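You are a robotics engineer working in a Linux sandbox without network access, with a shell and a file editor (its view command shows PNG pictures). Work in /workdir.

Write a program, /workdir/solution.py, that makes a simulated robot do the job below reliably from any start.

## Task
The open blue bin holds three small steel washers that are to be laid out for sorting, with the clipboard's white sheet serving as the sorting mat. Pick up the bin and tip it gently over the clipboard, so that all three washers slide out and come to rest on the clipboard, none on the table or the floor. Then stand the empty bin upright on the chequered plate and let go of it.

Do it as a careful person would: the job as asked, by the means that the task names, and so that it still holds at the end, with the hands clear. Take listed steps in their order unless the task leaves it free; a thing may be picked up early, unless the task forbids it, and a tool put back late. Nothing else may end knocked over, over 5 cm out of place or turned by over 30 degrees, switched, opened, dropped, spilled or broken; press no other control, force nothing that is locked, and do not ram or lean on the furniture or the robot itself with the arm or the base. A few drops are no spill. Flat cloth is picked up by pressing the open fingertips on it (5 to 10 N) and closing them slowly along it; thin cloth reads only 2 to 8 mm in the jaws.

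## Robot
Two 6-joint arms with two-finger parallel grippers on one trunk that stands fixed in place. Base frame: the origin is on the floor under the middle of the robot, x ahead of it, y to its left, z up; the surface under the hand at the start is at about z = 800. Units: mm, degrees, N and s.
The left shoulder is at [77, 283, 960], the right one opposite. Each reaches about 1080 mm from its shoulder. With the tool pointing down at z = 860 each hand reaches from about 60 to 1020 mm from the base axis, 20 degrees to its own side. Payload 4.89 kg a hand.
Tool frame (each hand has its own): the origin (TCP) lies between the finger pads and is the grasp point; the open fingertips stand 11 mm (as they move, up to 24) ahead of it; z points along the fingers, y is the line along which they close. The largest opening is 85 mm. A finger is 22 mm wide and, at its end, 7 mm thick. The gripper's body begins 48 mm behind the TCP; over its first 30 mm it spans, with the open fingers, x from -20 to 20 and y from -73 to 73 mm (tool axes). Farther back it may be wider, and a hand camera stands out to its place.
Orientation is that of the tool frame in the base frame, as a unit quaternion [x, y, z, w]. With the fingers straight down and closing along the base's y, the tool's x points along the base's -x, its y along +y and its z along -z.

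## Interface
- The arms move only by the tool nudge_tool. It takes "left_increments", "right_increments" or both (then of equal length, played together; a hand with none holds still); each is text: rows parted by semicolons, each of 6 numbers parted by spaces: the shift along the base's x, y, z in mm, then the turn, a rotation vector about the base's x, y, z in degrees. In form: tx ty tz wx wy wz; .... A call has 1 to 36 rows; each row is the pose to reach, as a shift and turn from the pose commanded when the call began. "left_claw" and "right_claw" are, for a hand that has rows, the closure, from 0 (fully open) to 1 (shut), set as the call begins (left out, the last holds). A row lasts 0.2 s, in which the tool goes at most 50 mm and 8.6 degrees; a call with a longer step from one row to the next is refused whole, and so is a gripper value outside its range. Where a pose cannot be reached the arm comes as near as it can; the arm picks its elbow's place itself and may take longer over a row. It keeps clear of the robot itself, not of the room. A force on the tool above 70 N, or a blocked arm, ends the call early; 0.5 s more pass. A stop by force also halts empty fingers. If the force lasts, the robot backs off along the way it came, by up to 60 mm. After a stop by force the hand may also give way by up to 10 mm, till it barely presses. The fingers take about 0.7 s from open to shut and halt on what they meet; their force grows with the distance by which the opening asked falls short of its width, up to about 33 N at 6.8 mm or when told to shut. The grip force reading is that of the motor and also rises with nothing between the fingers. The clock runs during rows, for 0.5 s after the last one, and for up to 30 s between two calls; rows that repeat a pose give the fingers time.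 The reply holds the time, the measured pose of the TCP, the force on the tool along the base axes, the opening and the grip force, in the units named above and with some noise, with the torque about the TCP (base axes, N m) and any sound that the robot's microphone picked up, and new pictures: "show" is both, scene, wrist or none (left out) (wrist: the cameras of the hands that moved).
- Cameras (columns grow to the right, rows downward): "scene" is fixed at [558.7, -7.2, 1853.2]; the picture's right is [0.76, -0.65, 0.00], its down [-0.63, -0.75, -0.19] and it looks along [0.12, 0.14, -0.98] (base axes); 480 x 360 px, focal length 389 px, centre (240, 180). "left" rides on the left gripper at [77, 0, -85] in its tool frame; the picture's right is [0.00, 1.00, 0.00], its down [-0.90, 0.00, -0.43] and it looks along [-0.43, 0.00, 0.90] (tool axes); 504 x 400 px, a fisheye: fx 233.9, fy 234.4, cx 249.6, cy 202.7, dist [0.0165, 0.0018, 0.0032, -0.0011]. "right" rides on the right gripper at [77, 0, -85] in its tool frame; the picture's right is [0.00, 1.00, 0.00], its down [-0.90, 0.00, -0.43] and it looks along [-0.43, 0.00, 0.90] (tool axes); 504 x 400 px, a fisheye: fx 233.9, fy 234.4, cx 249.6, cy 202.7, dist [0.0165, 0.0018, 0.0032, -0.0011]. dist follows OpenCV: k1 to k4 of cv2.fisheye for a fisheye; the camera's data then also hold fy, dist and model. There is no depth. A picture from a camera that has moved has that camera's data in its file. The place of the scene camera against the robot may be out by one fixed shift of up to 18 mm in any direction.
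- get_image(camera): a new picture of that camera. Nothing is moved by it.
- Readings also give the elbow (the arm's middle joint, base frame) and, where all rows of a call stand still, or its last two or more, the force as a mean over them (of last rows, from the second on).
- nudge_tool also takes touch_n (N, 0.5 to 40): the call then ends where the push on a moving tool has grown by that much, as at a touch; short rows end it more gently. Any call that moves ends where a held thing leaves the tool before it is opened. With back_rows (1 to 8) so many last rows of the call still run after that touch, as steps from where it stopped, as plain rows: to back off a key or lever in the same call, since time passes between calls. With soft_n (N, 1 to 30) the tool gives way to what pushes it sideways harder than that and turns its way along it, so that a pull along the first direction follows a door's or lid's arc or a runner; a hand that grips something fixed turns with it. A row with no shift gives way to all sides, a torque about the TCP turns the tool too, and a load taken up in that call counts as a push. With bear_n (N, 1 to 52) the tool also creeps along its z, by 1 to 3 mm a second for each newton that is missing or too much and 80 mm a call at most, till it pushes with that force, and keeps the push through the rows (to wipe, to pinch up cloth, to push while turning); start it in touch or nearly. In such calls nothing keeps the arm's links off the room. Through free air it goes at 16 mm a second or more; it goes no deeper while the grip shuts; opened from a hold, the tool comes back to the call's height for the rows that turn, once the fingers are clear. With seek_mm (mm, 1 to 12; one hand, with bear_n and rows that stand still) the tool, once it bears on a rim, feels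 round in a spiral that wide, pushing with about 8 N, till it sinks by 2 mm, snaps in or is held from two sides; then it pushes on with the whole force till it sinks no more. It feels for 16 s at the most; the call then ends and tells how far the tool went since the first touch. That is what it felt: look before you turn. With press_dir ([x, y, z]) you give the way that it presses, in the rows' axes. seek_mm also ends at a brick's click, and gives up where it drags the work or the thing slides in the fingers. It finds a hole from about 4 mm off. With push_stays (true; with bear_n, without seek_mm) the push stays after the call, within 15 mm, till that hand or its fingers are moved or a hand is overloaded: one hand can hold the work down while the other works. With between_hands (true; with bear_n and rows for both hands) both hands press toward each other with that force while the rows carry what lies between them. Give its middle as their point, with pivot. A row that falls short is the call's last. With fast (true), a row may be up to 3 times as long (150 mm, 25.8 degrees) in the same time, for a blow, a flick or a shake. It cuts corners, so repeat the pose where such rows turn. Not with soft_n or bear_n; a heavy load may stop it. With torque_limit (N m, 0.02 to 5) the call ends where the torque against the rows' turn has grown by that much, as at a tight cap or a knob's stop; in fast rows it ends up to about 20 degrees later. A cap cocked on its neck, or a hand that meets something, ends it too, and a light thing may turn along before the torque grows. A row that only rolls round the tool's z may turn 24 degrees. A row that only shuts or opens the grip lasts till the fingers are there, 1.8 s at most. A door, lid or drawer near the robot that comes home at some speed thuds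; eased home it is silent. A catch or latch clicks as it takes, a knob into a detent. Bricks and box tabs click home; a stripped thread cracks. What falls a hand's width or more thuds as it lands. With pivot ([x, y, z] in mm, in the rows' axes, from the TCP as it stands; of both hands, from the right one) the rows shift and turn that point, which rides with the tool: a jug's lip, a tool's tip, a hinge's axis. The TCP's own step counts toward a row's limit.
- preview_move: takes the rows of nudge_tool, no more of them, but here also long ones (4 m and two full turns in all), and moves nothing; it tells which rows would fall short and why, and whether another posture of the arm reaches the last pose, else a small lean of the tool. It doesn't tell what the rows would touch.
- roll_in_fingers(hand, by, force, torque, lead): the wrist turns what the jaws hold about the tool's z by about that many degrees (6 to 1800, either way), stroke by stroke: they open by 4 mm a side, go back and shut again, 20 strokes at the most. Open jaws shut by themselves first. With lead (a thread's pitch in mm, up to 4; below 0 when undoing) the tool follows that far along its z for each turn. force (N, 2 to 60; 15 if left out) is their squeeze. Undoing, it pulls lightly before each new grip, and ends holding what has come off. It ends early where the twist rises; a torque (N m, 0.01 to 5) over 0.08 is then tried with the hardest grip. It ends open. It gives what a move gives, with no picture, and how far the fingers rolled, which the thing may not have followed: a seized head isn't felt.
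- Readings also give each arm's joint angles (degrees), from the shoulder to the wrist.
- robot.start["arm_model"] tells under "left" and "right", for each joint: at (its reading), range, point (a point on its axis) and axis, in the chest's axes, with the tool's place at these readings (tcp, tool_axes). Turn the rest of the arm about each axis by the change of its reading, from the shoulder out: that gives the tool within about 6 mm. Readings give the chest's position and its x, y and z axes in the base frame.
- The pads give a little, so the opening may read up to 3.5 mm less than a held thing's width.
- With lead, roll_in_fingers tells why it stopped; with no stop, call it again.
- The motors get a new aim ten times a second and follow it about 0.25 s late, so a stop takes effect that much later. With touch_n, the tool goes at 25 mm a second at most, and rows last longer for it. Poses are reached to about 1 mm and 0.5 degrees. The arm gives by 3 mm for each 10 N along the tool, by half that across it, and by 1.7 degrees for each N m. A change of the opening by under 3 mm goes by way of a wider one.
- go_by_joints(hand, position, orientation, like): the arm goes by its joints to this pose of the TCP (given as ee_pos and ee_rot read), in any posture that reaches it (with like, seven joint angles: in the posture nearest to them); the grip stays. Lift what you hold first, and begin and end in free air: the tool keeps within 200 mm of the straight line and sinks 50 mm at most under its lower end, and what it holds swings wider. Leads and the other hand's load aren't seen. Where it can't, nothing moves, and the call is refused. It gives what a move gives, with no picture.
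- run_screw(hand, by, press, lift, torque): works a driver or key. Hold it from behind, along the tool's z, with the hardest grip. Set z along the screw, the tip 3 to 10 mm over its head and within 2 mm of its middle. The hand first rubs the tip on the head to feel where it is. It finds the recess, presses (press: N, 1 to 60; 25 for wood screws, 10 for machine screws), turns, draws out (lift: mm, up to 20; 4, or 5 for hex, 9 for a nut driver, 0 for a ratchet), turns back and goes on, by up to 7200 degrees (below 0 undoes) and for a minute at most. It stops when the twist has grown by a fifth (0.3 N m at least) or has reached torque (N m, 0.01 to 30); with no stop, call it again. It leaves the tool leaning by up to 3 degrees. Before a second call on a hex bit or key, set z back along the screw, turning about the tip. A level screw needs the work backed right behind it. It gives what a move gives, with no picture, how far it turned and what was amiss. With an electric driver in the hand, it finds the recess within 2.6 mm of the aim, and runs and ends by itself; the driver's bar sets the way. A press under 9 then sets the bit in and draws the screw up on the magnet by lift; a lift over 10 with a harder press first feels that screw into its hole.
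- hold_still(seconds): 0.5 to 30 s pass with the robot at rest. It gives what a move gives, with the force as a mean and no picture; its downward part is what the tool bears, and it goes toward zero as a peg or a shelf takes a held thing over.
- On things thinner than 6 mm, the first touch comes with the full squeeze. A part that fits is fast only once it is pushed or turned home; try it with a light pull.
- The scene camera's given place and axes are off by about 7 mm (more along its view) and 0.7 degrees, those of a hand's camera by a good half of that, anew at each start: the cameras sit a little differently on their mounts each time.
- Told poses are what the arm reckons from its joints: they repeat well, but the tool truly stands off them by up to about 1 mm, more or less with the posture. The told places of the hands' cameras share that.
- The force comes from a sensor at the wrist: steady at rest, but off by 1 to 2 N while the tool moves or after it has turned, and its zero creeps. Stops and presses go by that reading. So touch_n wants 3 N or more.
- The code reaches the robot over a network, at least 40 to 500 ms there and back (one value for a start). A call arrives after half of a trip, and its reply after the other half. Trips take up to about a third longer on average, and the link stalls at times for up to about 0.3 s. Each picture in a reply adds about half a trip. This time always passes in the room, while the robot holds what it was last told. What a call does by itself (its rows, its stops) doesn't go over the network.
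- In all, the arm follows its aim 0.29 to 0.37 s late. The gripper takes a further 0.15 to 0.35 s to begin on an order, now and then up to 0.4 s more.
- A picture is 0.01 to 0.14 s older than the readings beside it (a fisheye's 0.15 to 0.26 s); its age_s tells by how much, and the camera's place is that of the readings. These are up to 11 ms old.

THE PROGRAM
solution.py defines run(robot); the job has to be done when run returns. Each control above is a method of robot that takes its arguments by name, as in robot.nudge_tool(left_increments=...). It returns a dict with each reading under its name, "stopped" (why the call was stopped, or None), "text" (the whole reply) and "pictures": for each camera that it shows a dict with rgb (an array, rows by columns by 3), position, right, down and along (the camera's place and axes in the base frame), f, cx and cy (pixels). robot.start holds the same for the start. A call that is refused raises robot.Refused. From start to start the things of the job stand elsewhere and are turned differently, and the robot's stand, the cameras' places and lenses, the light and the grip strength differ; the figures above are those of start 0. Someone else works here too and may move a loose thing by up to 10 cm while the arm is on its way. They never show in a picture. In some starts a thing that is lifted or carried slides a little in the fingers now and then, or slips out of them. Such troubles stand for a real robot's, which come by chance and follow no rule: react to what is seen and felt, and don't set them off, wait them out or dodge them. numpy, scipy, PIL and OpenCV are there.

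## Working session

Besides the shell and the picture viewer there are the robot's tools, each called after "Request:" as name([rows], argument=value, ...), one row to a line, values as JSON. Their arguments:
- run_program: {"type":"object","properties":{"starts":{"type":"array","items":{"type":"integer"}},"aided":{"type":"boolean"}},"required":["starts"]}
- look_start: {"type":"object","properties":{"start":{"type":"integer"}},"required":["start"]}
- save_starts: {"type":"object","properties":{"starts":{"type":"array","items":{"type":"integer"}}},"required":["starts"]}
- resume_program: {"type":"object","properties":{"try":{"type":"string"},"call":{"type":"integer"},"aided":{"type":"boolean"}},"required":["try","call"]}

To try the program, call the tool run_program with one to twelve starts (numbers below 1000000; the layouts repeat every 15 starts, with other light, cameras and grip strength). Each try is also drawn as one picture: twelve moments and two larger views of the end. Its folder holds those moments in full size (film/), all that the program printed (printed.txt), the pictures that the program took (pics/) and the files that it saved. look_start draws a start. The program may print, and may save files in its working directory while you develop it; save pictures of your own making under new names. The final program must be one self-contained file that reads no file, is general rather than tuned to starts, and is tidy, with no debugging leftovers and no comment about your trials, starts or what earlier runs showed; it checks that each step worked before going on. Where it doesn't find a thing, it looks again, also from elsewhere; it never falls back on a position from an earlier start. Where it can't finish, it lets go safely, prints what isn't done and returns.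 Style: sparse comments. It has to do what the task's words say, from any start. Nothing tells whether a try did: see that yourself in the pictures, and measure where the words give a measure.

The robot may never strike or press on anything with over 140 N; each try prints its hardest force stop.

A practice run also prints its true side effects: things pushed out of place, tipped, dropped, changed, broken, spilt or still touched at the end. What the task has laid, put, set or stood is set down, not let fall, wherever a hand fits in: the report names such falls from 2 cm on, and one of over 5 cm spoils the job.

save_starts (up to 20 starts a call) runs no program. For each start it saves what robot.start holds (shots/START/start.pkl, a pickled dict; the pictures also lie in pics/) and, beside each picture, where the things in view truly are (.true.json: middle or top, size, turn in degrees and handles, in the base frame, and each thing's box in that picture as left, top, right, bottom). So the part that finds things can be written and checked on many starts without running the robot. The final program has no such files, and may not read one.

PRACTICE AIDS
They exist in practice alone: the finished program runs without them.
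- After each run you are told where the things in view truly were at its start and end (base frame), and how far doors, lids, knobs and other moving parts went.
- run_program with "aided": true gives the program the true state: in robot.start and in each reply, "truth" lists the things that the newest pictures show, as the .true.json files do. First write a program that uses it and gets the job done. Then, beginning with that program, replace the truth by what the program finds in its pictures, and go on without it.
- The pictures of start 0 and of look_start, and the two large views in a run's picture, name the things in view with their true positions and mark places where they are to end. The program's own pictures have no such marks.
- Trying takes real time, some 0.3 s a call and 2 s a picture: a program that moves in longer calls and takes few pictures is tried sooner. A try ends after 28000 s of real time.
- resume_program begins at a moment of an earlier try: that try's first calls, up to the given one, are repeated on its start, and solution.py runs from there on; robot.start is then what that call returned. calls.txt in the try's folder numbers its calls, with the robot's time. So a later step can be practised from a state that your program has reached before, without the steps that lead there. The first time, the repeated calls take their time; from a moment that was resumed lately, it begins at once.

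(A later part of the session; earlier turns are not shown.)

```bash
cd /workdir && sed -n 1,420p solution.py
```

```text
"""Tip the washers out of the blue bin onto the clipboard, then stand the bin on the plate."""
from itertools import product

import cv2
import numpy as np
from scipy import fft
from scipy.optimize import least_squares
from scipy.spatial.distance import cdist
from scipy.spatial.transform import Rotation

TABLE = 800.0
SHEET_TOP = TABLE + 5
PLATE_TOP = TABLE + 20
SHEET = np.array([105.0, 148.0])  # half sizes; the clip is at the +y end
CLIP = (-50.0, 50.0, 102.0, 137.0)
PLATE = np.array([122.0, 92.0])
SQUARE = 25.0
POST_RADIUS, POST_HEIGHT = 45.0, 192.0
WASHER_RADII = 6.3, 11.8

# Bin frame: origin under its middle, x toward the low front wall, z up.
BIN_L, BIN_W, BIN_H = 116.0, 74.6, 124.4
LIP_H, GAP_W, WALL_Y, DRAFT = 68.0, 63.3, 72.0, 3.6
BIN_CORNERS = np.array([[x * (BIN_L - inset), y * (BIN_W - inset), z]
                        for x in (-1, 1) for y in (-1, 1) for z, inset in ((0, DRAFT), (BIN_H, 0))])
BIN_MIDDLE = np.array([0, 0, BIN_H / 2])

HANDS = ("left", "right")
OUTWARD = {"left": 1, "right": -1}
DOWN = np.diag([-1.0, 1.0, -1.0])
inv = np.linalg.inv
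norm = np.linalg.norm


def turn(axis, degrees):
    angle = np.radians(np.asarray(degrees, float))
    j, k = (axis + 1) % 3, (axis + 2) % 3
    R = np.zeros(angle.shape + (3, 3))
    R[..., axis, axis] = 1
    R[..., j, j] = R[..., k, k] = np.cos(angle)
    R[..., k, j] = np.sin(angle)
    R[..., j, k] = -np.sin(angle)
    return R


def frame(R, p):
    R, p = np.asarray(R, float), np.asarray(p, float)
    P = np.zeros(np.broadcast_shapes(R.shape[:-2], p.shape[:-1]) + (4, 4))
    P[..., :3, :3], P[..., :3, 3], P[..., 3, 3] = R, p, 1
    return P


def shift(x=0.0, y=0.0, z=0.0):
    return frame(np.eye(3), [x, y, z])


def flat(x, y, z, yaw):
    return frame(turn(2, yaw), [x, y, z])


def apply(P, points):
    origin = P[..., None, :3, 3] if P.ndim > 2 else P[:3, 3]
    return np.asarray(points, float) @ np.swapaxes(P[..., :3, :3], -1, -2) + origin


def wrap(degrees, period=360):
    return (degrees + period / 2) % period - period / 2


def yaw_of(P):
    return np.degrees(np.arctan2(-P[0, 1], P[1, 1]))


def tilt_of(P):
    return np.degrees(np.arccos(np.clip(P[2, 2], -1, 1)))


def rotvec(A, B):
    return Rotation.from_matrix(B[:3, :3] @ A[:3, :3].T).as_rotvec(degrees=True)


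def apart(A, B):
    return norm(B[:3, 3] - A[:3, 3]), norm(rotvec(A, B))


def moved_by(A, B, period=360):
    """How far a thing on the table has shifted, with its turn counted at 2 mm a degree."""
    return norm(B[:3, 3] - A[:3, 3]) + 2 * abs(wrap(yaw_of(B) - yaw_of(A), period))


def line(A, B, mm=35.0, degrees=6.0):
    distance, angle = apart(A, B)
    count = int(np.ceil(max(1, distance / mm, angle / degrees)))
    t = np.arange(1, count + 1)[:, None] / count
    R = Rotation.from_rotvec(t * rotvec(A, B), degrees=True).as_matrix() @ A[:3, :3]
    return frame(R, A[:3, 3] + t * (B[:3, 3] - A[:3, 3]))


def disc(radius):
    return cv2.getStructuringElement(cv2.MORPH_ELLIPSE, (2 * radius + 1, 2 * radius + 1))


def grow(mask, radius):
    return cv2.dilate(mask.astype(np.uint8), disc(radius)) > 0


def without_specks(mask, least):
    _, labels, stats, _ = cv2.connectedComponentsWithStats(mask.astype(np.uint8))
    return mask & (stats[:, cv2.CC_STAT_AREA] > least)[labels]


class View:
    """One picture, its camera model, and masks of the bin's blue and of what hides the table."""

    def __init__(self, picture, arms, gripper=None):
        self.rgb = np.asarray(picture["rgb"], np.float32)
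        self.position = np.array(picture["position"], float)
        axes = np.array([picture["right"], picture["down"], picture["along"]], float).T
        self.axes = Rotation.from_matrix(axes).as_matrix()
        self.focal = np.array([picture["f"], picture.get("fy", picture["f"])], float)
        self.centre = np.array([picture["cx"], picture["cy"]], float)
        self.on_hand = picture.get("model") == "fisheye"
        self.dist = np.array(picture["dist"], float) if self.on_hand else None

        smooth = cv2.GaussianBlur(self.rgb, (0, 0), 0.8)
        grey = smooth.mean(2)
        self.white = np.percentile(grey, 85)
        pale = (grey > 0.75 * self.white) & (smooth.max(2) < 250)
        cast = np.median(smooth[pale], 0) if pale.sum() > 200 else np.ones(3)
        self.colour = smooth * (cast.mean() / cast)
        r, g, b = self.colour.transpose(2, 0, 1)
        tint = b - (r + g) / 2
        core = (tint > 0.24 * b + 2) & (b - g > 0.5 * (b - r)) & (b - r > 0.7 * (b - g))
        core = cv2.morphologyEx(core.astype(np.uint8), cv2.MORPH_OPEN, disc(1)).astype(np.float32)
        level = cv2.blur(tint * core, (7, 7)) / (cv2.blur(core, (7, 7)) + 1e-6)
        self.blue = ~grow(core == 0, 2) | (grow(core, 2) & (tint > 0.5 * level))
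        self.plain = tint < 0.15 * b + 1
        self.dark = (grey < 0.42 * self.white) & ~self.blue
        if gripper is None:
            _, labels = cv2.connectedComponents(self.dark.astype(np.uint8))
            rim = np.unique(np.concatenate([labels[0], labels[-1], labels[:, 0], labels[:, -1]]))
            self.gripper, self.unsure = np.isin(labels, rim[rim > 0]), self.dark
        else:
            self.gripper = self.unsure = gripper
        self.hidden = grow(self.gripper | self.blue, 3) | self.behind(arms)

    def behind(self, spheres):
        """Mask of the pixels that these spheres (x, y, z, radius) cover, leaving out those at the camera itself."""
        height, width = self.blue.shape
        rays = self.rays(np.dstack(np.meshgrid(np.arange(1, width, 3), np.arange(1, height, 3))))
        offsets = spheres[:, :3] - self.position
        away = norm(offsets, axis=1) > 150
        tangents = np.sqrt((offsets[away] ** 2).sum(1) - (spheres[away, 3] + 14) ** 2)
        covered = (rays @ offsets[away].T > tangents).any(-1)
        return cv2.resize(covered.astype(np.uint8), (width, height), interpolation=cv2.INTER_NEAREST) > 0

    def distort(self, angle):
        return 1 + sum(k * angle ** (2 * i + 2) for i, k in enumerate(self.dist))

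    def project(self, points):
        v = (np.asarray(points, float) - self.position) @ self.axes
        if not self.on_hand:
            return v[..., :2] / np.maximum(v[..., 2:], 1e-3) * self.focal + self.centre
        r = np.hypot(v[..., 0], v[..., 1]) + 1e-9
        angle = np.minimum(np.arctan2(r, v[..., 2]), 1.6)
        return v[..., :2] * (angle * self.distort(angle) / r)[..., None] * self.focal + self.centre

    def rays(self, pixels):
        m = (np.asarray(pixels, float) - self.centre) / self.focal
        if self.on_hand:
            angle = bent = norm(m, axis=-1, keepdims=True) + 1e-9
            for _ in range(5):
                angle = bent / self.distort(angle)
            v = np.concatenate([m * np.sin(angle) / bent, np.cos(angle)], -1)
        else:
            v = np.concatenate([m, np.ones_like(m[..., :1])], -1)
        return v / norm(v, axis=-1, keepdims=True) @ self.axes.T

    def on_level(self, pixels, z):
        d = self.rays(pixels)
        return self.position + d * ((z - self.position[2]) / np.minimum(d[..., 2:], -1e-3))

    def sample(self, image, points, outside=0):
        uv = self.project(points).astype(np.float32)
        return cv2.remap(image.astype(np.float32), uv[..., 0], uv[..., 1], cv2.INTER_LINEAR,
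                         borderMode=cv2.BORDER_CONSTANT, borderValue=outside)


def grid(half, step):
    """Points of a level square about the origin; x runs along the columns, y along the rows."""
    ticks = (np.arange(2 * round(half / step)) - round(half / step) + 0.5) * step
    x, y = np.meshgrid(ticks, ticks)
    return np.dstack([x, y, np.zeros_like(x)])


CELL, MOST_ERROR = 4.0, 28.0
DOUBT = 0.35  # taken off a match's score for each view that could see the whole thing


def coarse(layers):
    return np.array([cv2.resize(layer.astype(np.float32), None, fx=0.5, fy=0.5, interpolation=cv2.INTER_AREA)
                     for layer in layers])


def top_view(view, points):
    grey = view.sample(view.rgb.mean(2), points)
    steep = (view.position[2] - points[..., 2]) > 0.3 * norm(points - view.position, axis=-1)
    return grey + 8, (view.sample(view.hidden, points, 1) < 0.1) & steep


def within(points, x0, x1, y0, y1):
    x, y = points[..., 0], points[..., 1]
    return ((x > x0) & (x < x1) & (y > y0) & (y < y1)).astype(np.float32)


class Sheet:
    """The clipboard from above: a pale outline, the clip, a column of print and a blank rest."""
    level, reach, period = SHEET_TOP, 192, 360

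    @staticmethod
    def features(view, points):
        grey, seen = top_view(view, points)
        soft = np.log(cv2.GaussianBlur(grey, (0, 0), 1.5))
        gy, gx = np.gradient(soft)
        size = np.sqrt(gx ** 2 + gy ** 2 + 0.006 ** 2)
        fine = cv2.GaussianBlur(grey, (0, 0), 0.8)
        ink = 1 - fine / cv2.morphologyEx(fine, cv2.MORPH_CLOSE, np.ones((7, 7)))
        metal = 1 - fine / cv2.morphologyEx(fine, cv2.MORPH_CLOSE, np.ones((25, 25)))
        seen = ~grow(~seen, 3)
        ink, metal = np.clip((ink - 0.02) / 0.05, 0, 1) - 0.1, np.clip((metal - 0.1) / 0.3, 0, 1) - 0.15
        return coarse([layer * seen for layer in (gx / size, gy / size, ink, metal, 1)])

    @staticmethod
    def pattern(local):
        def softened(x0, x1, y0, y1):
            return cv2.GaussianBlur(within(local, x0, x1, y0, y1), (0, 0), 1.5)

        w, h = SHEET
        gy, gx = np.gradient(softened(-w, w, -h, h))
        clip = within(local, *CLIP)
        text = within(local, -85, -22, -125, 85)
        blank = within(local, 8, w - 10, -h + 10, 92) + within(local, -w + 10, 8, -h + 10, -130)
        plain = within(local, -w + 8, w - 8, -h + 8, 92)
        whole = np.hypot(gx, gy) / 200 + within(local, -w, w, -h, h) / 10500
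        return coarse([gx / 250, gy / 250, text / 2000 - blank / 3000, clip / 1400 - plain / 3500, -DOUBT * whole])


class Plate:
    """The plate from above: a chequer of 8 by 6 squares in a white border."""
    level, reach, period = PLATE_TOP, 160, 180

    @staticmethod
    def features(view, points):
        grey, seen = top_view(view, points)
        grey = cv2.GaussianBlur(grey, (0, 0), 1.0)
        black = np.clip((0.8 - grey / cv2.dilate(grey, np.ones((17, 17)))) / 0.3, 0, 1)
        return coarse([(black - 0.25) * seen, seen])

    @staticmethod
    def pattern(local):
        board = within(local, -4 * SQUARE, 4 * SQUARE, -3 * SQUARE, 3 * SQUARE)
        squares = np.floor(local[..., :2] / SQUARE).sum(-1) % 2
        border = within(local, -PLATE[0], PLATE[0], -PLATE[1], PLATE[1]) - board
        return coarse([(board * (2 * squares - 1) - 0.7 * border) / 1000, -DOUBT * (board + border) / 2800])


FLATS = {"sheet": Sheet, "plate": Plate}


def match_flat(kind, views, centre, radius, yaws):
    """Best score and pose within radius of centre; each camera's vote is allowed its likely error."""
    steps, spare = round(radius / CELL), round(MOST_ERROR / CELL)
    origin = np.array([centre[0], centre[1], kind.level])
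    points = grid((steps + spare) * CELL + kind.reach, CELL / 2) + origin
    size = (fft.next_fast_len(len(points) // 2, real=True),) * 2
    spectra = [fft.rfft2(kind.features(view, points), size) for view in views]
    errors = [min(MOST_ERROR, (3 if view.on_hand else 20) + 0.008 * norm(view.position - origin) ** 2
                  / max(view.position[2] - kind.level, 50)) for view in views]
    stencil, span = grid(kind.reach, CELL / 2), 2 * (steps + spare) + 1
    best = -np.inf, None
    for yaw in yaws:
        pattern = fft.rfft2(kind.pattern(stencil @ turn(2, yaw)), size).conj()
        total = 0
        for error, spectrum in zip(errors, spectra):
            vote = fft.irfft2((spectrum * pattern).sum(0), size)[:span, :span]
            loose = cv2.dilate(vote, disc(max(1, int(error / CELL))))
            total = total + loose + min(0.6, (5 / error) ** 2) * (vote - loose)
        _, score, _, (column, row) = cv2.minMaxLoc(total[spare:-spare, spare:-spare].astype(np.float32))
        if score > best[0]:
            x, y = origin[:2] + CELL * (np.array([column, row]) - steps)
            best = score, flat(x, y, kind.level, yaw)
    return best


def refine_flat(kind, views, pose, radius):
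    return match_flat(kind, views, pose[:2, 3], radius, yaw_of(pose) + np.arange(-3, 4))


def find_flat(kind, views, centre=(750, 0), radius=650):
    return refine_flat(kind, views, match_flat(kind, views, centre, radius, np.arange(0, kind.period, 5))[1], 20)


def find_washers(view, image, surface, area, covered):
    """Places of up to three washers in an area of a surface, told by the direction of their two round edges."""
    local = grid(160, 1.0)
    points = apply(surface, local + [0, 0, 2])
    gy, gx = np.gradient(np.log(cv2.GaussianBlur(view.sample(image, points) + 8, (0, 0), 0.6)))
    edges = (gx + 1j * gy) ** 2 / (gx ** 2 + gy ** 2 + 0.012 ** 2) * (view.sample(covered, points, 1) < 0.1)
    offsets = np.add.outer(1j * np.arange(-16, 17), np.arange(-16, 17))
    rims = [np.exp(-(np.abs(offsets) - radius) ** 2 / 2) for radius in WASHER_RADII]
    ring = np.mean([rim / rim.sum() for rim in rims], 0) * np.exp(2j * np.angle(offsets))
    free, found = np.ones(edges.shape), []
    while len(found) < 3:
        score = cv2.filter2D(edges.real * free, -1, ring.real) + cv2.filter2D(edges.imag * free, -1, ring.imag)
        score /= np.maximum(cv2.filter2D(free, -1, np.abs(ring)), 0.6)
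        _, best, _, middle = cv2.minMaxLoc(score * within(local, *area))
        if best < 0.42:
            break
        found.append(local[middle[::-1]])
        cv2.circle(free, middle, 17, 0, -1)  # this one and its shadow may cover part of the next
    return found


def count_washers(view, sheet):
    in_bin = cv2.morphologyEx(view.blue.astype(np.uint8), cv2.MORPH_CLOSE, disc(15))
    area = -SHEET[0], SHEET[0], -SHEET[1], CLIP[2] - 22
    return len(find_washers(view, view.rgb.mean(2), sheet, area, in_bin))


def washers_side(view, held):
    """The side of the bin, 1 or -1, where the washers have gathered; 0 if they lie about its middle."""
    area = -55, BIN_L - 10, 10 - WALL_Y, WALL_Y - 10
    found = find_washers(view, view.rgb[..., 0], held @ shift(z=4), area, view.gripper)
    across = np.mean([p[1] for p in found]) if len(found) > 1 else 0
    return np.sign(across) * (abs(across) > 18)


BOX_EDGES = np.array([(i, i | bit) for i in range(8) for bit in (1, 2, 4) if not i & bit])
NOTCH = np.array([[BIN_L, -GAP_W, BIN_H], [BIN_L, -GAP_W, LIP_H], [BIN_L, GAP_W, LIP_H], [BIN_L, GAP_W, BIN_H]])
MOUTH = np.array([[BIN_L, -1, BIN_H], [-BIN_L, -1, BIN_H], [-BIN_L, 1, BIN_H], [BIN_L, 1, BIN_H]]) * [1, WALL_Y - 1, 1]
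LABEL = np.array([[BIN_L, y, z] for y, z in ((-55, 31), (-55, 56), (55, 56), (55, 31), (-55, 31))])


def outside_chain(chain, eye, rays):
    normals = np.cross(chain[:-1] - eye, chain[1:] - eye)
    normals *= (-np.sign(normals @ (chain.mean(0) - eye)) / norm(normals, axis=1))[:, None]
    return (rays @ normals.T).max(1)


def outside_bin(pose, eye, rays):
    """Angle by which each ray misses the bin's blue; below zero where it hits."""
    eye, rays = (eye - pose[:3, 3]) @ pose[:3, :3], rays @ pose[:3, :3]
    corners = BIN_CORNERS - eye
    normals = np.cross(corners[BOX_EDGES[:, 0]], corners[BOX_EDGES[:, 1]])
    normals *= (-np.sign(normals @ corners.mean(0)) / norm(normals, axis=1))[:, None]
    outline = normals[(normals @ corners.T).max(1) < 1e-6]
    if len(outline) == 0:
        return np.full(len(rays), -1.0)
    miss = (rays @ outline.T).max(1)
    if (eye[2] > BIN_H) != (eye[0] > BIN_L):
        miss = np.maximum(miss, -np.maximum(outside_chain(NOTCH, eye, rays), outside_chain(MOUTH, eye, rays)))
    if eye[0] > BIN_L:
        miss = np.maximum(miss, -outside_chain(LABEL, eye, rays))
    return miss


class Outline:
    """Rays along the border between blue and background near a place, and rays to either side of it."""

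    def __init__(self, view, near, radius=260.0):
        self.eye, self.focal, self.on_hand = view.position, view.focal[0], view.on_hand
        far = norm(near - self.eye)
        blue = without_specks(view.blue, 3000 if far < 300 else 60)
        clear = without_specks(view.plain & ~view.unsure & ~view.blue, 1500 if far < 300 else 0)
        border = blue & grow(~blue, 1) & grow(clear, 3) & ~grow(view.unsure & ~grow(blue, 1), 2)
        widest = np.sqrt(1 - (radius / far) ** 2) if far > radius else -1

        def pick(mask, most):
            rays = view.rays(np.argwhere(mask)[:, ::-1])
            rays = rays[rays @ (near - self.eye) / far > widest]
            return rays[::1 + len(rays) // most]

        self.border = pick(border, 300)
        self.inner = pick(blue & ~grow(~blue, 1), 800)
        self.outer = pick(clear & grow(blue, 25), 1500)

    def error(self, pose, eye):
        return outside_bin(pose, eye, self.border) * self.focal + 0.5


def fit_bin(outlines, guess, freedom, pivot=(0, 0, 0)):
    """Fit the bin to the outlines; freedom is the spread allowed for its shift and turn in its own axes."""
    outlines = [o for o in outlines if len(o.border) > 25]
    if not outlines:
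        return guess, 0.0
    slack = np.array([[2.0 if o.on_hand else 14.0] for o in outlines]) * (len(outlines) > 1)

    def unpack(u):
        step = u[:6] * freedom
        R = Rotation.from_rotvec(step[3:], degrees=True).as_matrix()
        pose = guess @ frame(R, step[:3] + pivot - R @ pivot)
        return pose, [o.eye for o in outlines] + u[6:].reshape(-1, 3) * slack

    def residuals(u, scale):
        pose, eyes = unpack(u)
        e = np.concatenate([o.error(pose, eye) for o, eye in zip(outlines, eyes)]) / scale
        return np.concatenate([0.5 * np.sign(e) * np.sqrt(np.log1p(e * e)), u])

    u = np.zeros(6 + 3 * len(outlines))
    for scale in (8.0, 3.0, 1.2):
        u = least_squares(residuals, u, args=(scale,), method="lm", max_nfev=12 * len(u), xtol=1e-3, ftol=1e-3).x
    pose, eyes = unpack(u)
    border, inner, outer = [], [], []
    for o, eye in zip(outlines, eyes):
        border.append(np.abs(o.error(pose, eye)) < 2.5)
        inner.append(outside_bin(pose, eye, o.inner) * o.focal < 1)
        outer.append(outside_bin(pose, eye, o.outer) * o.focal > -2)
    border, inner, outer = (np.concatenate(hits).mean() for hits in (border, inner, outer))
    return pose, float(border * inner * outer ** 2)
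```

```bash
cd /workdir && sed -n 420,830p solution.py
```

```text
ON_TABLE = np.array([60, 60, 0.3, 0.05, 0.05, 25])
STANDING = np.array([60, 60, 8, 3, 3, 25])
ON_END = np.array([8, 60, 60, 25, 3, 3])
IN_FINGERS = np.array([15, 1.5, 15, 2.5, 15, 1.5])


def blobs_on_table(view, mask, z, least, most):
    """Middles of the patches whose area, seen at height z, lies in the given range."""
    _, _, stats, middles = cv2.connectedComponentsWithStats(mask.astype(np.uint8))
    found = []
    for area, middle in zip(stats[1:, cv2.CC_STAT_AREA], middles[1:]):
        p = view.on_level(middle, z)
        size = area * (norm(p - view.position) / view.focal[0]) ** 2
        if area > 60 and least < size < most and 150 < p[0] < 1350 and abs(p[1]) < 950:
            found.append((size, p))
    return [p for _, p in sorted(found, key=lambda item: -item[0])]


def find_bin(views, tipped_yaw=None):
    """The bin standing upright or, if it may have tipped toward tipped_yaw, on its front."""
    places = []
    for view in views:
        for p in blobs_on_table(view, grow(view.blue, 1), TABLE + BIN_H / 2, 9000, 110000):
            if all(norm(p - q) > 90 for q in places):
                places.append(p)
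    fits = [(None, 0.0)]
    for p in places[:4]:
        outlines = [Outline(view, p) for view in views]
        pose, _ = max((fit_bin(outlines, flat(p[0], p[1], TABLE, yaw), ON_TABLE) for yaw in (0, 45, 90, 135)),
                      key=lambda fit: fit[1])
        fits += [fit_bin(outlines, pose @ flat(0, 0, 0, yaw), ON_TABLE if tipped_yaw is None else STANDING)
                 for yaw in (0, 180)]
        if tipped_yaw is not None:
            on_end = flat(p[0], p[1], TABLE, tipped_yaw) @ frame(turn(1, 90), [-BIN_H / 2, 0, BIN_L])
            fits.append(fit_bin(outlines, on_end, ON_END, BIN_MIDDLE))
    return max(fits, key=lambda fit: fit[1])


def find_post(views):
    """Foot of the yellow post, by how much of its axis shows yellow; None if it is out of sight."""
    feet = grid(900, 15) + [700, 0, 0]
    votes = np.zeros(feet.shape[:2])
    for view in views:
        r, g, b = view.colour.transpose(2, 0, 1)
        yellow = (g > 0.96 * r) & (b < 0.75 * g) & (g > 0.4 * view.white)
        evidence = cv2.blur(np.where(yellow, 1.0, np.where(view.hidden, 0.0, -0.5)), (7, 7))
        for z in np.linspace(TABLE + 10, TABLE + POST_HEIGHT - 30, 6):
            votes += view.sample(evidence, feet + [0, 0, z]) / 6
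    if votes.max() < 0.3:
        return None
    return feet[votes > 0.9 * votes.max()].mean(0)[:2]


# The left arm's geometry; the right arm is its mirror image.
PAN_AXIS = np.array([60.0, 420.0, 960.0])
UPPER_ARM, FOREARM, SIDE_STEP, WRIST_STEP, HAND_LENGTH = 425.0, 392.0, 134.0, 100.0, 242.0
TOOL_AT_ZERO = np.array([[-1.0, 0, 0], [0, 0, -1], [0, -1, 0]])
LOWEST = np.array([-100, -55, 0, -60, 10, -173])
HIGHEST = np.array([100, 108, 160, 265, 166, 173])
PARKED = np.array([-5.0, -30, 100, 100, 90, 0])

# Spheres (x, y, z, radius) that cover the column, upper arm, forearm, two wrist links and the hand.
LINK_SPHERES = [
    [(0, 0, -110, 70), (0, 0, 0, 68), (0, -80, 0, 64), (0, -150, 0, 66)],
    [(0, -138, z, 56) for z in range(70, 400, 60)] + [(0, y, UPPER_ARM, 63) for y in (-150, -80, -15)],
    [(0, -7, z, 46) for z in range(80, 360, 52)],
    [(0, y, 0, 47) for y in (12, -40, -90)] + [(x, -SIDE_STEP, 0, 47) for x in (-20, 35)],
    [(0, 0, z, 46) for z in (-262, -215, -165)],
    [(0, 0, -115, 43), (0, 0, -72, 38), (84, 0, -103, 32)],
]
RADII = np.array([sphere[3] for link in LINK_SPHERES for sphere in link], float)
LINK_OF = np.array([i for i, link in enumerate(LINK_SPHERES) for _ in link])
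SELF_PAIRS = np.argwhere(LINK_OF[None] - LINK_OF[:, None] >= np.where(LINK_OF == 1, 2, 3)[:, None]).T


def mirrored(hand, poses):
    mirror = np.diag([1.0, OUTWARD[hand], 1, 1])
    return mirror @ poses @ mirror


def joints_for(hand, poses):
    """Joint angles with the elbow up, and how much reach is left over."""
    poses = mirrored(hand, poses)
    R = poses[:, :3, :3]
    wrist = poses[:, :3, 3] - HAND_LENGTH * R[:, :, 2] - PAN_AXIS
    radius = np.hypot(wrist[:, 0], wrist[:, 1])
    pan = -np.degrees(np.arctan2(wrist[:, 1], wrist[:, 0]) + np.arcsin(np.minimum(1, SIDE_STEP / radius)))
    M = turn(2, pan) @ R @ TOOL_AT_ZERO.T
    pitch = np.arctan2(M[:, 0, 1], M[:, 2, 1])
    out = np.sqrt(np.maximum(radius ** 2 - SIDE_STEP ** 2, 0)) - WRIST_STEP * np.cos(pitch)
    up = wrist[:, 2] + WRIST_STEP * np.sin(pitch)
    span = np.hypot(out, up)
    elbow = np.arccos(np.clip((span ** 2 - UPPER_ARM ** 2 - FOREARM ** 2) / (2 * UPPER_ARM * FOREARM), -1, 1))
    lift = np.arctan2(out, up) - np.arctan2(FOREARM * np.sin(elbow), UPPER_ARM + FOREARM * np.cos(elbow))
    bend = wrap(np.degrees(lift + elbow - pitch) - 103) + 103
    swing, roll = np.arccos(np.clip(M[:, 1, 1], -1, 1)), np.arctan2(M[:, 1, 0], -M[:, 1, 2])
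    q = np.column_stack([pan, np.degrees(lift), np.degrees(elbow), bend, np.degrees(swing), np.degrees(roll)])
    return q, np.minimum(UPPER_ARM + FOREARM - span, radius - SIDE_STEP - 40)


def arm_at(hand, q):
    """Tool poses and sphere centres for rows of joint angles."""
    column = frame(turn(2, -q[:, 0]), PAN_AXIS)
    upper = column @ frame(turn(1, q[:, 1]), [0, 0, 0])
    fore = upper @ frame(turn(1, q[:, 2]), [0, 0, UPPER_ARM])
    wrist = fore @ frame(turn(1, -q[:, 3]), [0, 0, FOREARM])
    tool = (wrist @ frame(turn(0, q[:, 4]) @ turn(1, q[:, 5]) @ TOOL_AT_ZERO, [WRIST_STEP, -SIDE_STEP, 0])
            @ shift(z=HAND_LENGTH))
    links = column, upper, fore, wrist, tool, tool
    spheres = [apply(link, np.array(own)[:, :3]) for link, own in zip(links, LINK_SPHERES)]
    return mirrored(hand, tool), np.concatenate(spheres, 1) * [1, OUTWARD[hand], 1]


def other(hand):
    return HANDS[1 - HANDS.index(hand)]


def gap_to_bin(bins, points):
    local = apply(inv(bins), points) - BIN_MIDDLE
    return norm(np.maximum(np.abs(local) - [BIN_L, BIN_W, BIN_H / 2], 0), axis=-1)


CARRY = TABLE + 62
HOVER = 70.0
# Place along the wall, lean of the tool, and what the poorer hold or view costs.
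GRASPS = ((-15, 38, 0), (-40, 38, 0.7), (-15, 45, 1), (-20, 30, 0.7), (-60, 38, 2), (-40, 45, 1.7), (-40, 22, 2.5))
LAST_TILT = 122.0
STUCK = 40.0  # cost of a plan that cannot end the job without a new grasp
IMPOSSIBLE = np.inf


def grasp(side, along, lean):
    """Tool pose in the bin's frame: astride a side wall, leaning back, the palm on the rim, the camera looking in."""
    depth = 48 * np.cos(np.radians(lean)) - 11.5 * np.sin(np.radians(lean))
    return frame(turn(1, 180 - lean) @ turn(2, 180), [along, side * WALL_Y, BIN_H - depth])


def at_height(bins, heights):
    bins = bins.copy()
    bins[:, 2, 3] += heights - apply(bins, BIN_CORNERS)[..., 2].min(1)
    return bins


def levelling(pose):
    """Bin poses that take it to carrying height and turn it level about its middle."""
    tilt = np.degrees(np.arctan2(-pose[2, 0], pose[2, 2]))
    R = turn(2, yaw_of(pose)) @ turn(1, np.linspace(tilt, 0, 2 + int(abs(tilt) / 6))[int(abs(tilt) < 20):])
    return at_height(frame(R, apply(pose, BIN_MIDDLE) - R @ BIN_MIDDLE), CARRY)


def pouring(sheet, yaw, lag, tilts, roll=0.0):
    """Bin poses for these tilts: from lag away, the lip comes down close to the sheet, just short of its middle."""
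    tilts = np.atleast_1d(tilts).astype(float)
    R = turn(2, yaw) @ turn(0, np.interp(tilts, (0, 10, 25, 32), (0, roll, roll, 0))) @ turn(1, tilts)
    lip = apply(sheet, [0, -15, 0]) - 30 * turn(2, yaw)[:, 0]
    anchor = np.column_stack([np.interp(tilts, (30, 90), (0, BIN_L)), 0 * tilts, LIP_H + 0 * tilts])
    origin = lip - np.einsum("nij,nj->ni", R, anchor) + np.outer(np.interp(tilts, (0, 80), (1, 0)), lag)
    heights = np.interp(tilts, (0, 25, 70, 88, 99), (CARRY - SHEET_TOP, 41, 41, 22, 10))
    return at_height(frame(R, origin), SHEET_TOP + heights)


def carrying(start, end, long_way, detour):
    """Level bin poses from start to end, bowed sideways by detour."""
    swing = wrap(yaw_of(end) - yaw_of(start))
    swing -= 360 * np.sign(swing) * long_way
    travel = end[:3, 3] - start[:3, 3]
    count = int(max(1, (norm(travel) + 2 * abs(detour)) / 25, abs(swing) / 5)) + 1
    t = np.arange(1, count + 1) / count
    sideways = np.cross([0, 0, 1], travel) / (norm(travel) + 1e-6)
    places = start[:3, 3] + np.outer(t, travel) + np.outer(np.sin(np.pi * t) * detour, sideways)
    return frame(turn(2, yaw_of(start) + t * swing), places), abs(swing) / 150 + abs(detour) / 150


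class Planner:
    """Costs and choices for one hand, with the other hand parked."""

    def __init__(self, hand, post, things):
        self.hand = hand
        self.nearest = min(pose[0, 3] for pose in things)  # the table may end just short of this
        across = [pose[1, 3] for pose in things] + ([] if post is None else [post[1]])
        self.sides = min(-480, min(across) - 100), max(480, max(across) + 100)
        self.obstacles = np.column_stack([arm_at(other(hand), PARKED[None])[1][0], RADII + 15])
        if post is not None:
            stack = [(*post, z, POST_RADIUS + 25) for z in np.linspace(TABLE + 20, TABLE + POST_HEIGHT - 30, 4)]
            self.obstacles = np.vstack([self.obstacles, stack])

    def cost(self, tools, bins=None):
        """Grows as the path nears a joint limit, the end of reach or a collision."""
        q, reach = joints_for(self.hand, tools)
        room = np.minimum(q - LOWEST, HIGHEST - q)[:, [0, 1, 3, 4, 5]].min()
        room = min(room, HIGHEST[2] - q[:, 2].max())
        if room < 0 or reach.min() < 4 or np.abs(np.diff(q, axis=0)).max(initial=0) > 35:
            return IMPOSSIBLE
        spheres = arm_at(self.hand, q)[1]
        moving, radii = spheres[:, LINK_OF > 0], RADII[LINK_OF > 0]
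        a, b = SELF_PAIRS
        gaps = [(norm(spheres[:, a] - spheres[:, b], axis=-1) - RADII[a] - RADII[b]).min() - 10,
                (moving[..., 2] - radii).min() - PLATE_TOP,
                (cdist(moving.reshape(-1, 3), self.obstacles[:, :3]) - self.obstacles[:, 3]
                 - np.tile(radii, len(q))[:, None]).min()]
        if bins is not None:
            gaps.append((gap_to_bin(bins, spheres[:, LINK_OF < 5]) - RADII[LINK_OF < 5]).min() - 15)
            gaps.append((gap_to_bin(bins, self.obstacles[:, :3]) - self.obstacles[:, 3]).min())
        if min(gaps) < 0:
            return IMPOSSIBLE
        across = spheres[:, LINK_OF > 1, 1]
        beside = max(self.sides[0] - across.min(), across.max() - self.sides[1])
        shortfall = np.maximum(0, 1 - np.array([room / 20, reach.min() / 25, *np.divide(gaps, 50)]))
        return (shortfall ** 2).sum() + max(0, beside / 80) ** 2

    def free_move(self, start, end, standing=None):
        """Cost and tool path between two poses, through the joints, raised where something is in the way."""
        q0, q1 = joints_for(self.hand, np.array([start, end]))[0]
        t = np.linspace(0, 1, int(np.abs(q1 - q0).max() / 5) + 4)[:, None]
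        direct = arm_at(self.hand, q0 + t * (q1 - q0))[0]
        direct[-1] = end
        options = []
        for rise in (0, 50, 100, 160):
            tools = direct.copy()
            tools[:, 2, 3] += rise * np.sqrt(np.sin(np.pi * t[:, 0]).clip(0))
            cost = self.cost(tools[1:]) + rise / 500
            if standing is not None and cost < IMPOSSIBLE:
                spheres = arm_at(self.hand, joints_for(self.hand, tools[1:])[0])[1]
                fingers = apply(tools[1:], [[0, -45, 0], [0, 45, 0]])
                gap = min((gap_to_bin(standing, spheres) - RADII).min(), gap_to_bin(standing, fingers).min() - 18)
                cost += IMPOSSIBLE if gap < 3 else max(0, 1 - gap / 25)
            options.append((cost, tools[1:]))
        return min(options, key=lambda option: option[0])

    def carry(self, grip, start, end):
        best = IMPOSSIBLE, None
        for detours in ((0,), (-120, 120, -240, 240)):
            for long_way in (0, 1):
                for detour in detours:
                    bins, cost = carrying(start, end, long_way, detour)
                    if cost < best[0]:
                        best = min(best, (cost + self.cost(bins @ grip, bins), bins), key=lambda option: option[0])
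            if best[0] < IMPOSSIBLE:
                break
        return best

    def hover(self, standing, grip):
        """A pose clear of the bin's rim: straight off it or back along the fingers, whichever is easier."""
        options = standing @ shift(z=HOVER) @ grip, standing @ grip @ shift(z=-HOVER / max(-grip[2, 2], 0.6))
        return min(options, key=lambda pose: self.cost(pose[None]))

    def overlook(self, sheet, lean):
        """A tool pose from which the hand's camera looks down on the sheet."""
        outward = -self.inward(sheet)
        R = turn(2, np.degrees(np.arctan2(outward[1], outward[0]))) @ turn(1, -lean) @ DOWN
        return frame(R, sheet[:3, 3]) @ shift(-77, 0, -190 - 2 * lean)

    def inward(self, pose):
        way = (PAN_AXIS * [1, OUTWARD[self.hand], 0] - pose[:3, 3]) * [1, 1, 0]
        return way / norm(way)

    def standing_places(self, grip, plate):
        """Reachable poses on the plate, best first: on its middle and along it where that can be done."""
        options = []
        for short in range(0, 61, 12):
            for angle in range(0, 360, 15):
                pose = flat(*(plate[:3, 3] + short * self.inward(plate)), yaw_of(plate) + angle)
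                bins = np.array([shift(z=CARRY - PLATE_TOP) @ pose, pose])
                askew = min(abs(wrap(angle, 180)), 45)
                cost = self.cost(bins @ grip, bins) + short / 7 + (askew > 0) * (2 + askew / 30)
                if cost < IMPOSSIBLE:
                    options.append((cost, pose))
            if options and min(cost for cost, _ in options) < (short + 12) / 7:
                break
        return sorted(options, key=lambda option: option[0])

    def to_plate(self, grip, start, places):
        """Cost and carrying path to above the best of these places."""
        best = IMPOSSIBLE, None
        for cost, pose in places[:12]:
            if cost >= best[0]:
                break
            more, bins = self.carry(grip, start, shift(z=CARRY - PLATE_TOP) @ pose)
            best = min(best, (cost + more, bins), key=lambda option: option[0])
        return best

    def to_home(self, grip, start, home):
        """Cost and carrying path to the home pose, or to the nearest turn of it that can be reached."""
        for angle in sorted(range(-180, 180, 30), key=abs):
            pose = flat(*home[:2, 3], TABLE, yaw_of(home) + angle)
            if self.cost(pose[None] @ grip, pose[None]) < IMPOSSIBLE:
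                cost, bins = self.carry(grip, start, shift(z=CARRY - TABLE) @ pose)
                if bins is not None:
                    return cost + abs(angle) / 15, bins
        return IMPOSSIBLE, None

    def to_sheet(self, grip, start, sheet, places, bound=IMPOSSIBLE):
        """Cost, carrying path, and direction and lag of the pour, with the way on to the plate counted in."""
        options = []
        for yaw in yaw_of(start) + np.arange(0, 360, 15):
            for lag in (0, 80, 160, 260):
                way = yaw, lag * self.inward(sheet)
                bins = pouring(sheet, *way, np.linspace(0, LAST_TILT, 13))
                cost = self.cost(bins @ grip, bins)
                across = np.cos(np.radians(yaw - yaw_of(sheet))) ** 2
                overhang = max(0, self.nearest - apply(bins[0], [-BIN_L, 0, 0])[0])
                options.append((cost + lag / 80 + across / 5 + (overhang / 50) ** 2, way, bins[0]))
                if cost < 1:
                    break
        best = bound, None, None
        floor = places[0][0] if places else STUCK
        for cost, way, over in sorted(options, key=lambda option: option[0]):
            if cost + floor >= best[0]:
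                break
            more, bins = self.carry(grip, start, over)
            if cost + more + floor < best[0]:
                more += min(self.to_plate(grip, over, places)[0], STUCK)
                best = min(best, (cost + more, bins, way), key=lambda option: option[0])
        return best


def choose_grasp(standing, home, sheet, plate, post, poured):
    """Cost, planner and grasp that do the rest of the job most easily or, failing that, take the bin home."""
    lift = np.array([standing, *levelling(standing)])
    options = []
    for hand in HANDS:
        planner = Planner(hand, post, (standing, sheet, plate))
        for side, (along, lean, strain), reverse in product((1, -1), GRASPS, (False, True)):
            grip = flat(0, 0, 0, 180 * reverse) @ grasp(side, along, lean)
            cost = planner.cost(np.array([planner.hover(standing, grip), *lift @ grip]), np.array([standing, *lift]))
            if cost < IMPOSSIBLE:
                options.append((cost + strain + 4 * reverse, planner, grip))
    best = IMPOSSIBLE, None, None
    for cost, planner, grip in sorted(options, key=lambda option: option[0]):
        if cost >= best[0]:
            break
        places = planner.standing_places(grip, plate)
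        if poured:
            more, bins = planner.to_plate(grip, lift[-1], places)
        else:
            more, bins, _ = planner.to_sheet(grip, lift[-1], sheet, places, best[0] - cost)
        if bins is None and best[0] > cost + 2 * STUCK:
            more = 2 * STUCK + min(planner.to_home(grip, lift[-1], home)[0], STUCK)
        if cost + more < best[0] - 1e-6:
            best = cost + more, planner, grip
    return best


class Unfinished(Exception):
    """The job cannot go on."""


class Regrasp(Exception):
    """The hand is empty; the bin has to be looked for and picked up anew."""


CAMERAS = ("scene", *HANDS)
AJAR = 0.4
BRINK, EMPTYING = 76, 114  # tilts at which the front wall still holds the washers back, and lets them go
GLANCE = 64  # tilt at which the hand's camera sees past the lip to where they land
SURE = 0.25  # score of a flat thing that is seen beyond doubt


class Job:
    def __init__(self, robot):
        self.robot, self.state = robot, robot.start
        self.bin = self.sheet = self.plate = self.post = self.home = self.tipped_yaw = None
        self.planner = self.grip = self.first_grip = self.gripper = None
        self.camera_shift = {hand: np.zeros(3) for hand in HANDS}
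        self.poured = self.placed = False
        self.washers = self.tips = 0

    # Motion

    def tool(self, hand=None):
        hand = hand or self.planner.hand
        return frame(Rotation.from_quat(self.state[f"{hand}_ee_rot"]).as_matrix(), self.state[f"{hand}_ee_pos"])

    def gap(self):
        return self.state[f"{self.planner.hand}_finger_gap"]

    def holding(self):
        return 1 < self.gap() < 12

    def follow(self, poses, hand=None, mm=35.0, degrees=6.0, claw=None, **guards):
        """Move through the poses; returns why the move ended early, or None."""
        hand = hand or self.planner.hand
        path = [self.tool(hand)]
        for pose in poses:
            path.extend(line(path[-1], pose, mm, degrees))
        path = path[1:]
        while path:
            start, rows = self.tool(hand), []
            while path and len(rows) < 36 and norm(rotvec(start, path[0])) < 172:
                goal = path.pop(0)
                rows.append(" ".join(f"{v:.2f}" for v in (*goal[:3, 3] - start[:3, 3], *rotvec(start, goal))))
            order = {f"{hand}_increments": "; ".join(rows), **({} if claw is None else {f"{hand}_claw": claw})}
            try:
                self.state = self.robot.nudge_tool(**order, **guards)
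            except self.robot.Refused as refusal:
                return f"refused: {refusal}"
            if self.state["stopped"]:
                return self.state["stopped"]
            distance, angle = apart(self.tool(hand), goal)
            if distance > 10 or angle > 5:
                return "fell short"
        return None

    def set_claw(self, closure):
        self.follow([self.tool()] * 4, claw=closure)

    def travel(self, planner, goal, claw=None):
        """Take an empty hand to a pose through free air; while no way is clear, draw it up and in."""
        for spare in (2, 1, 0):
```

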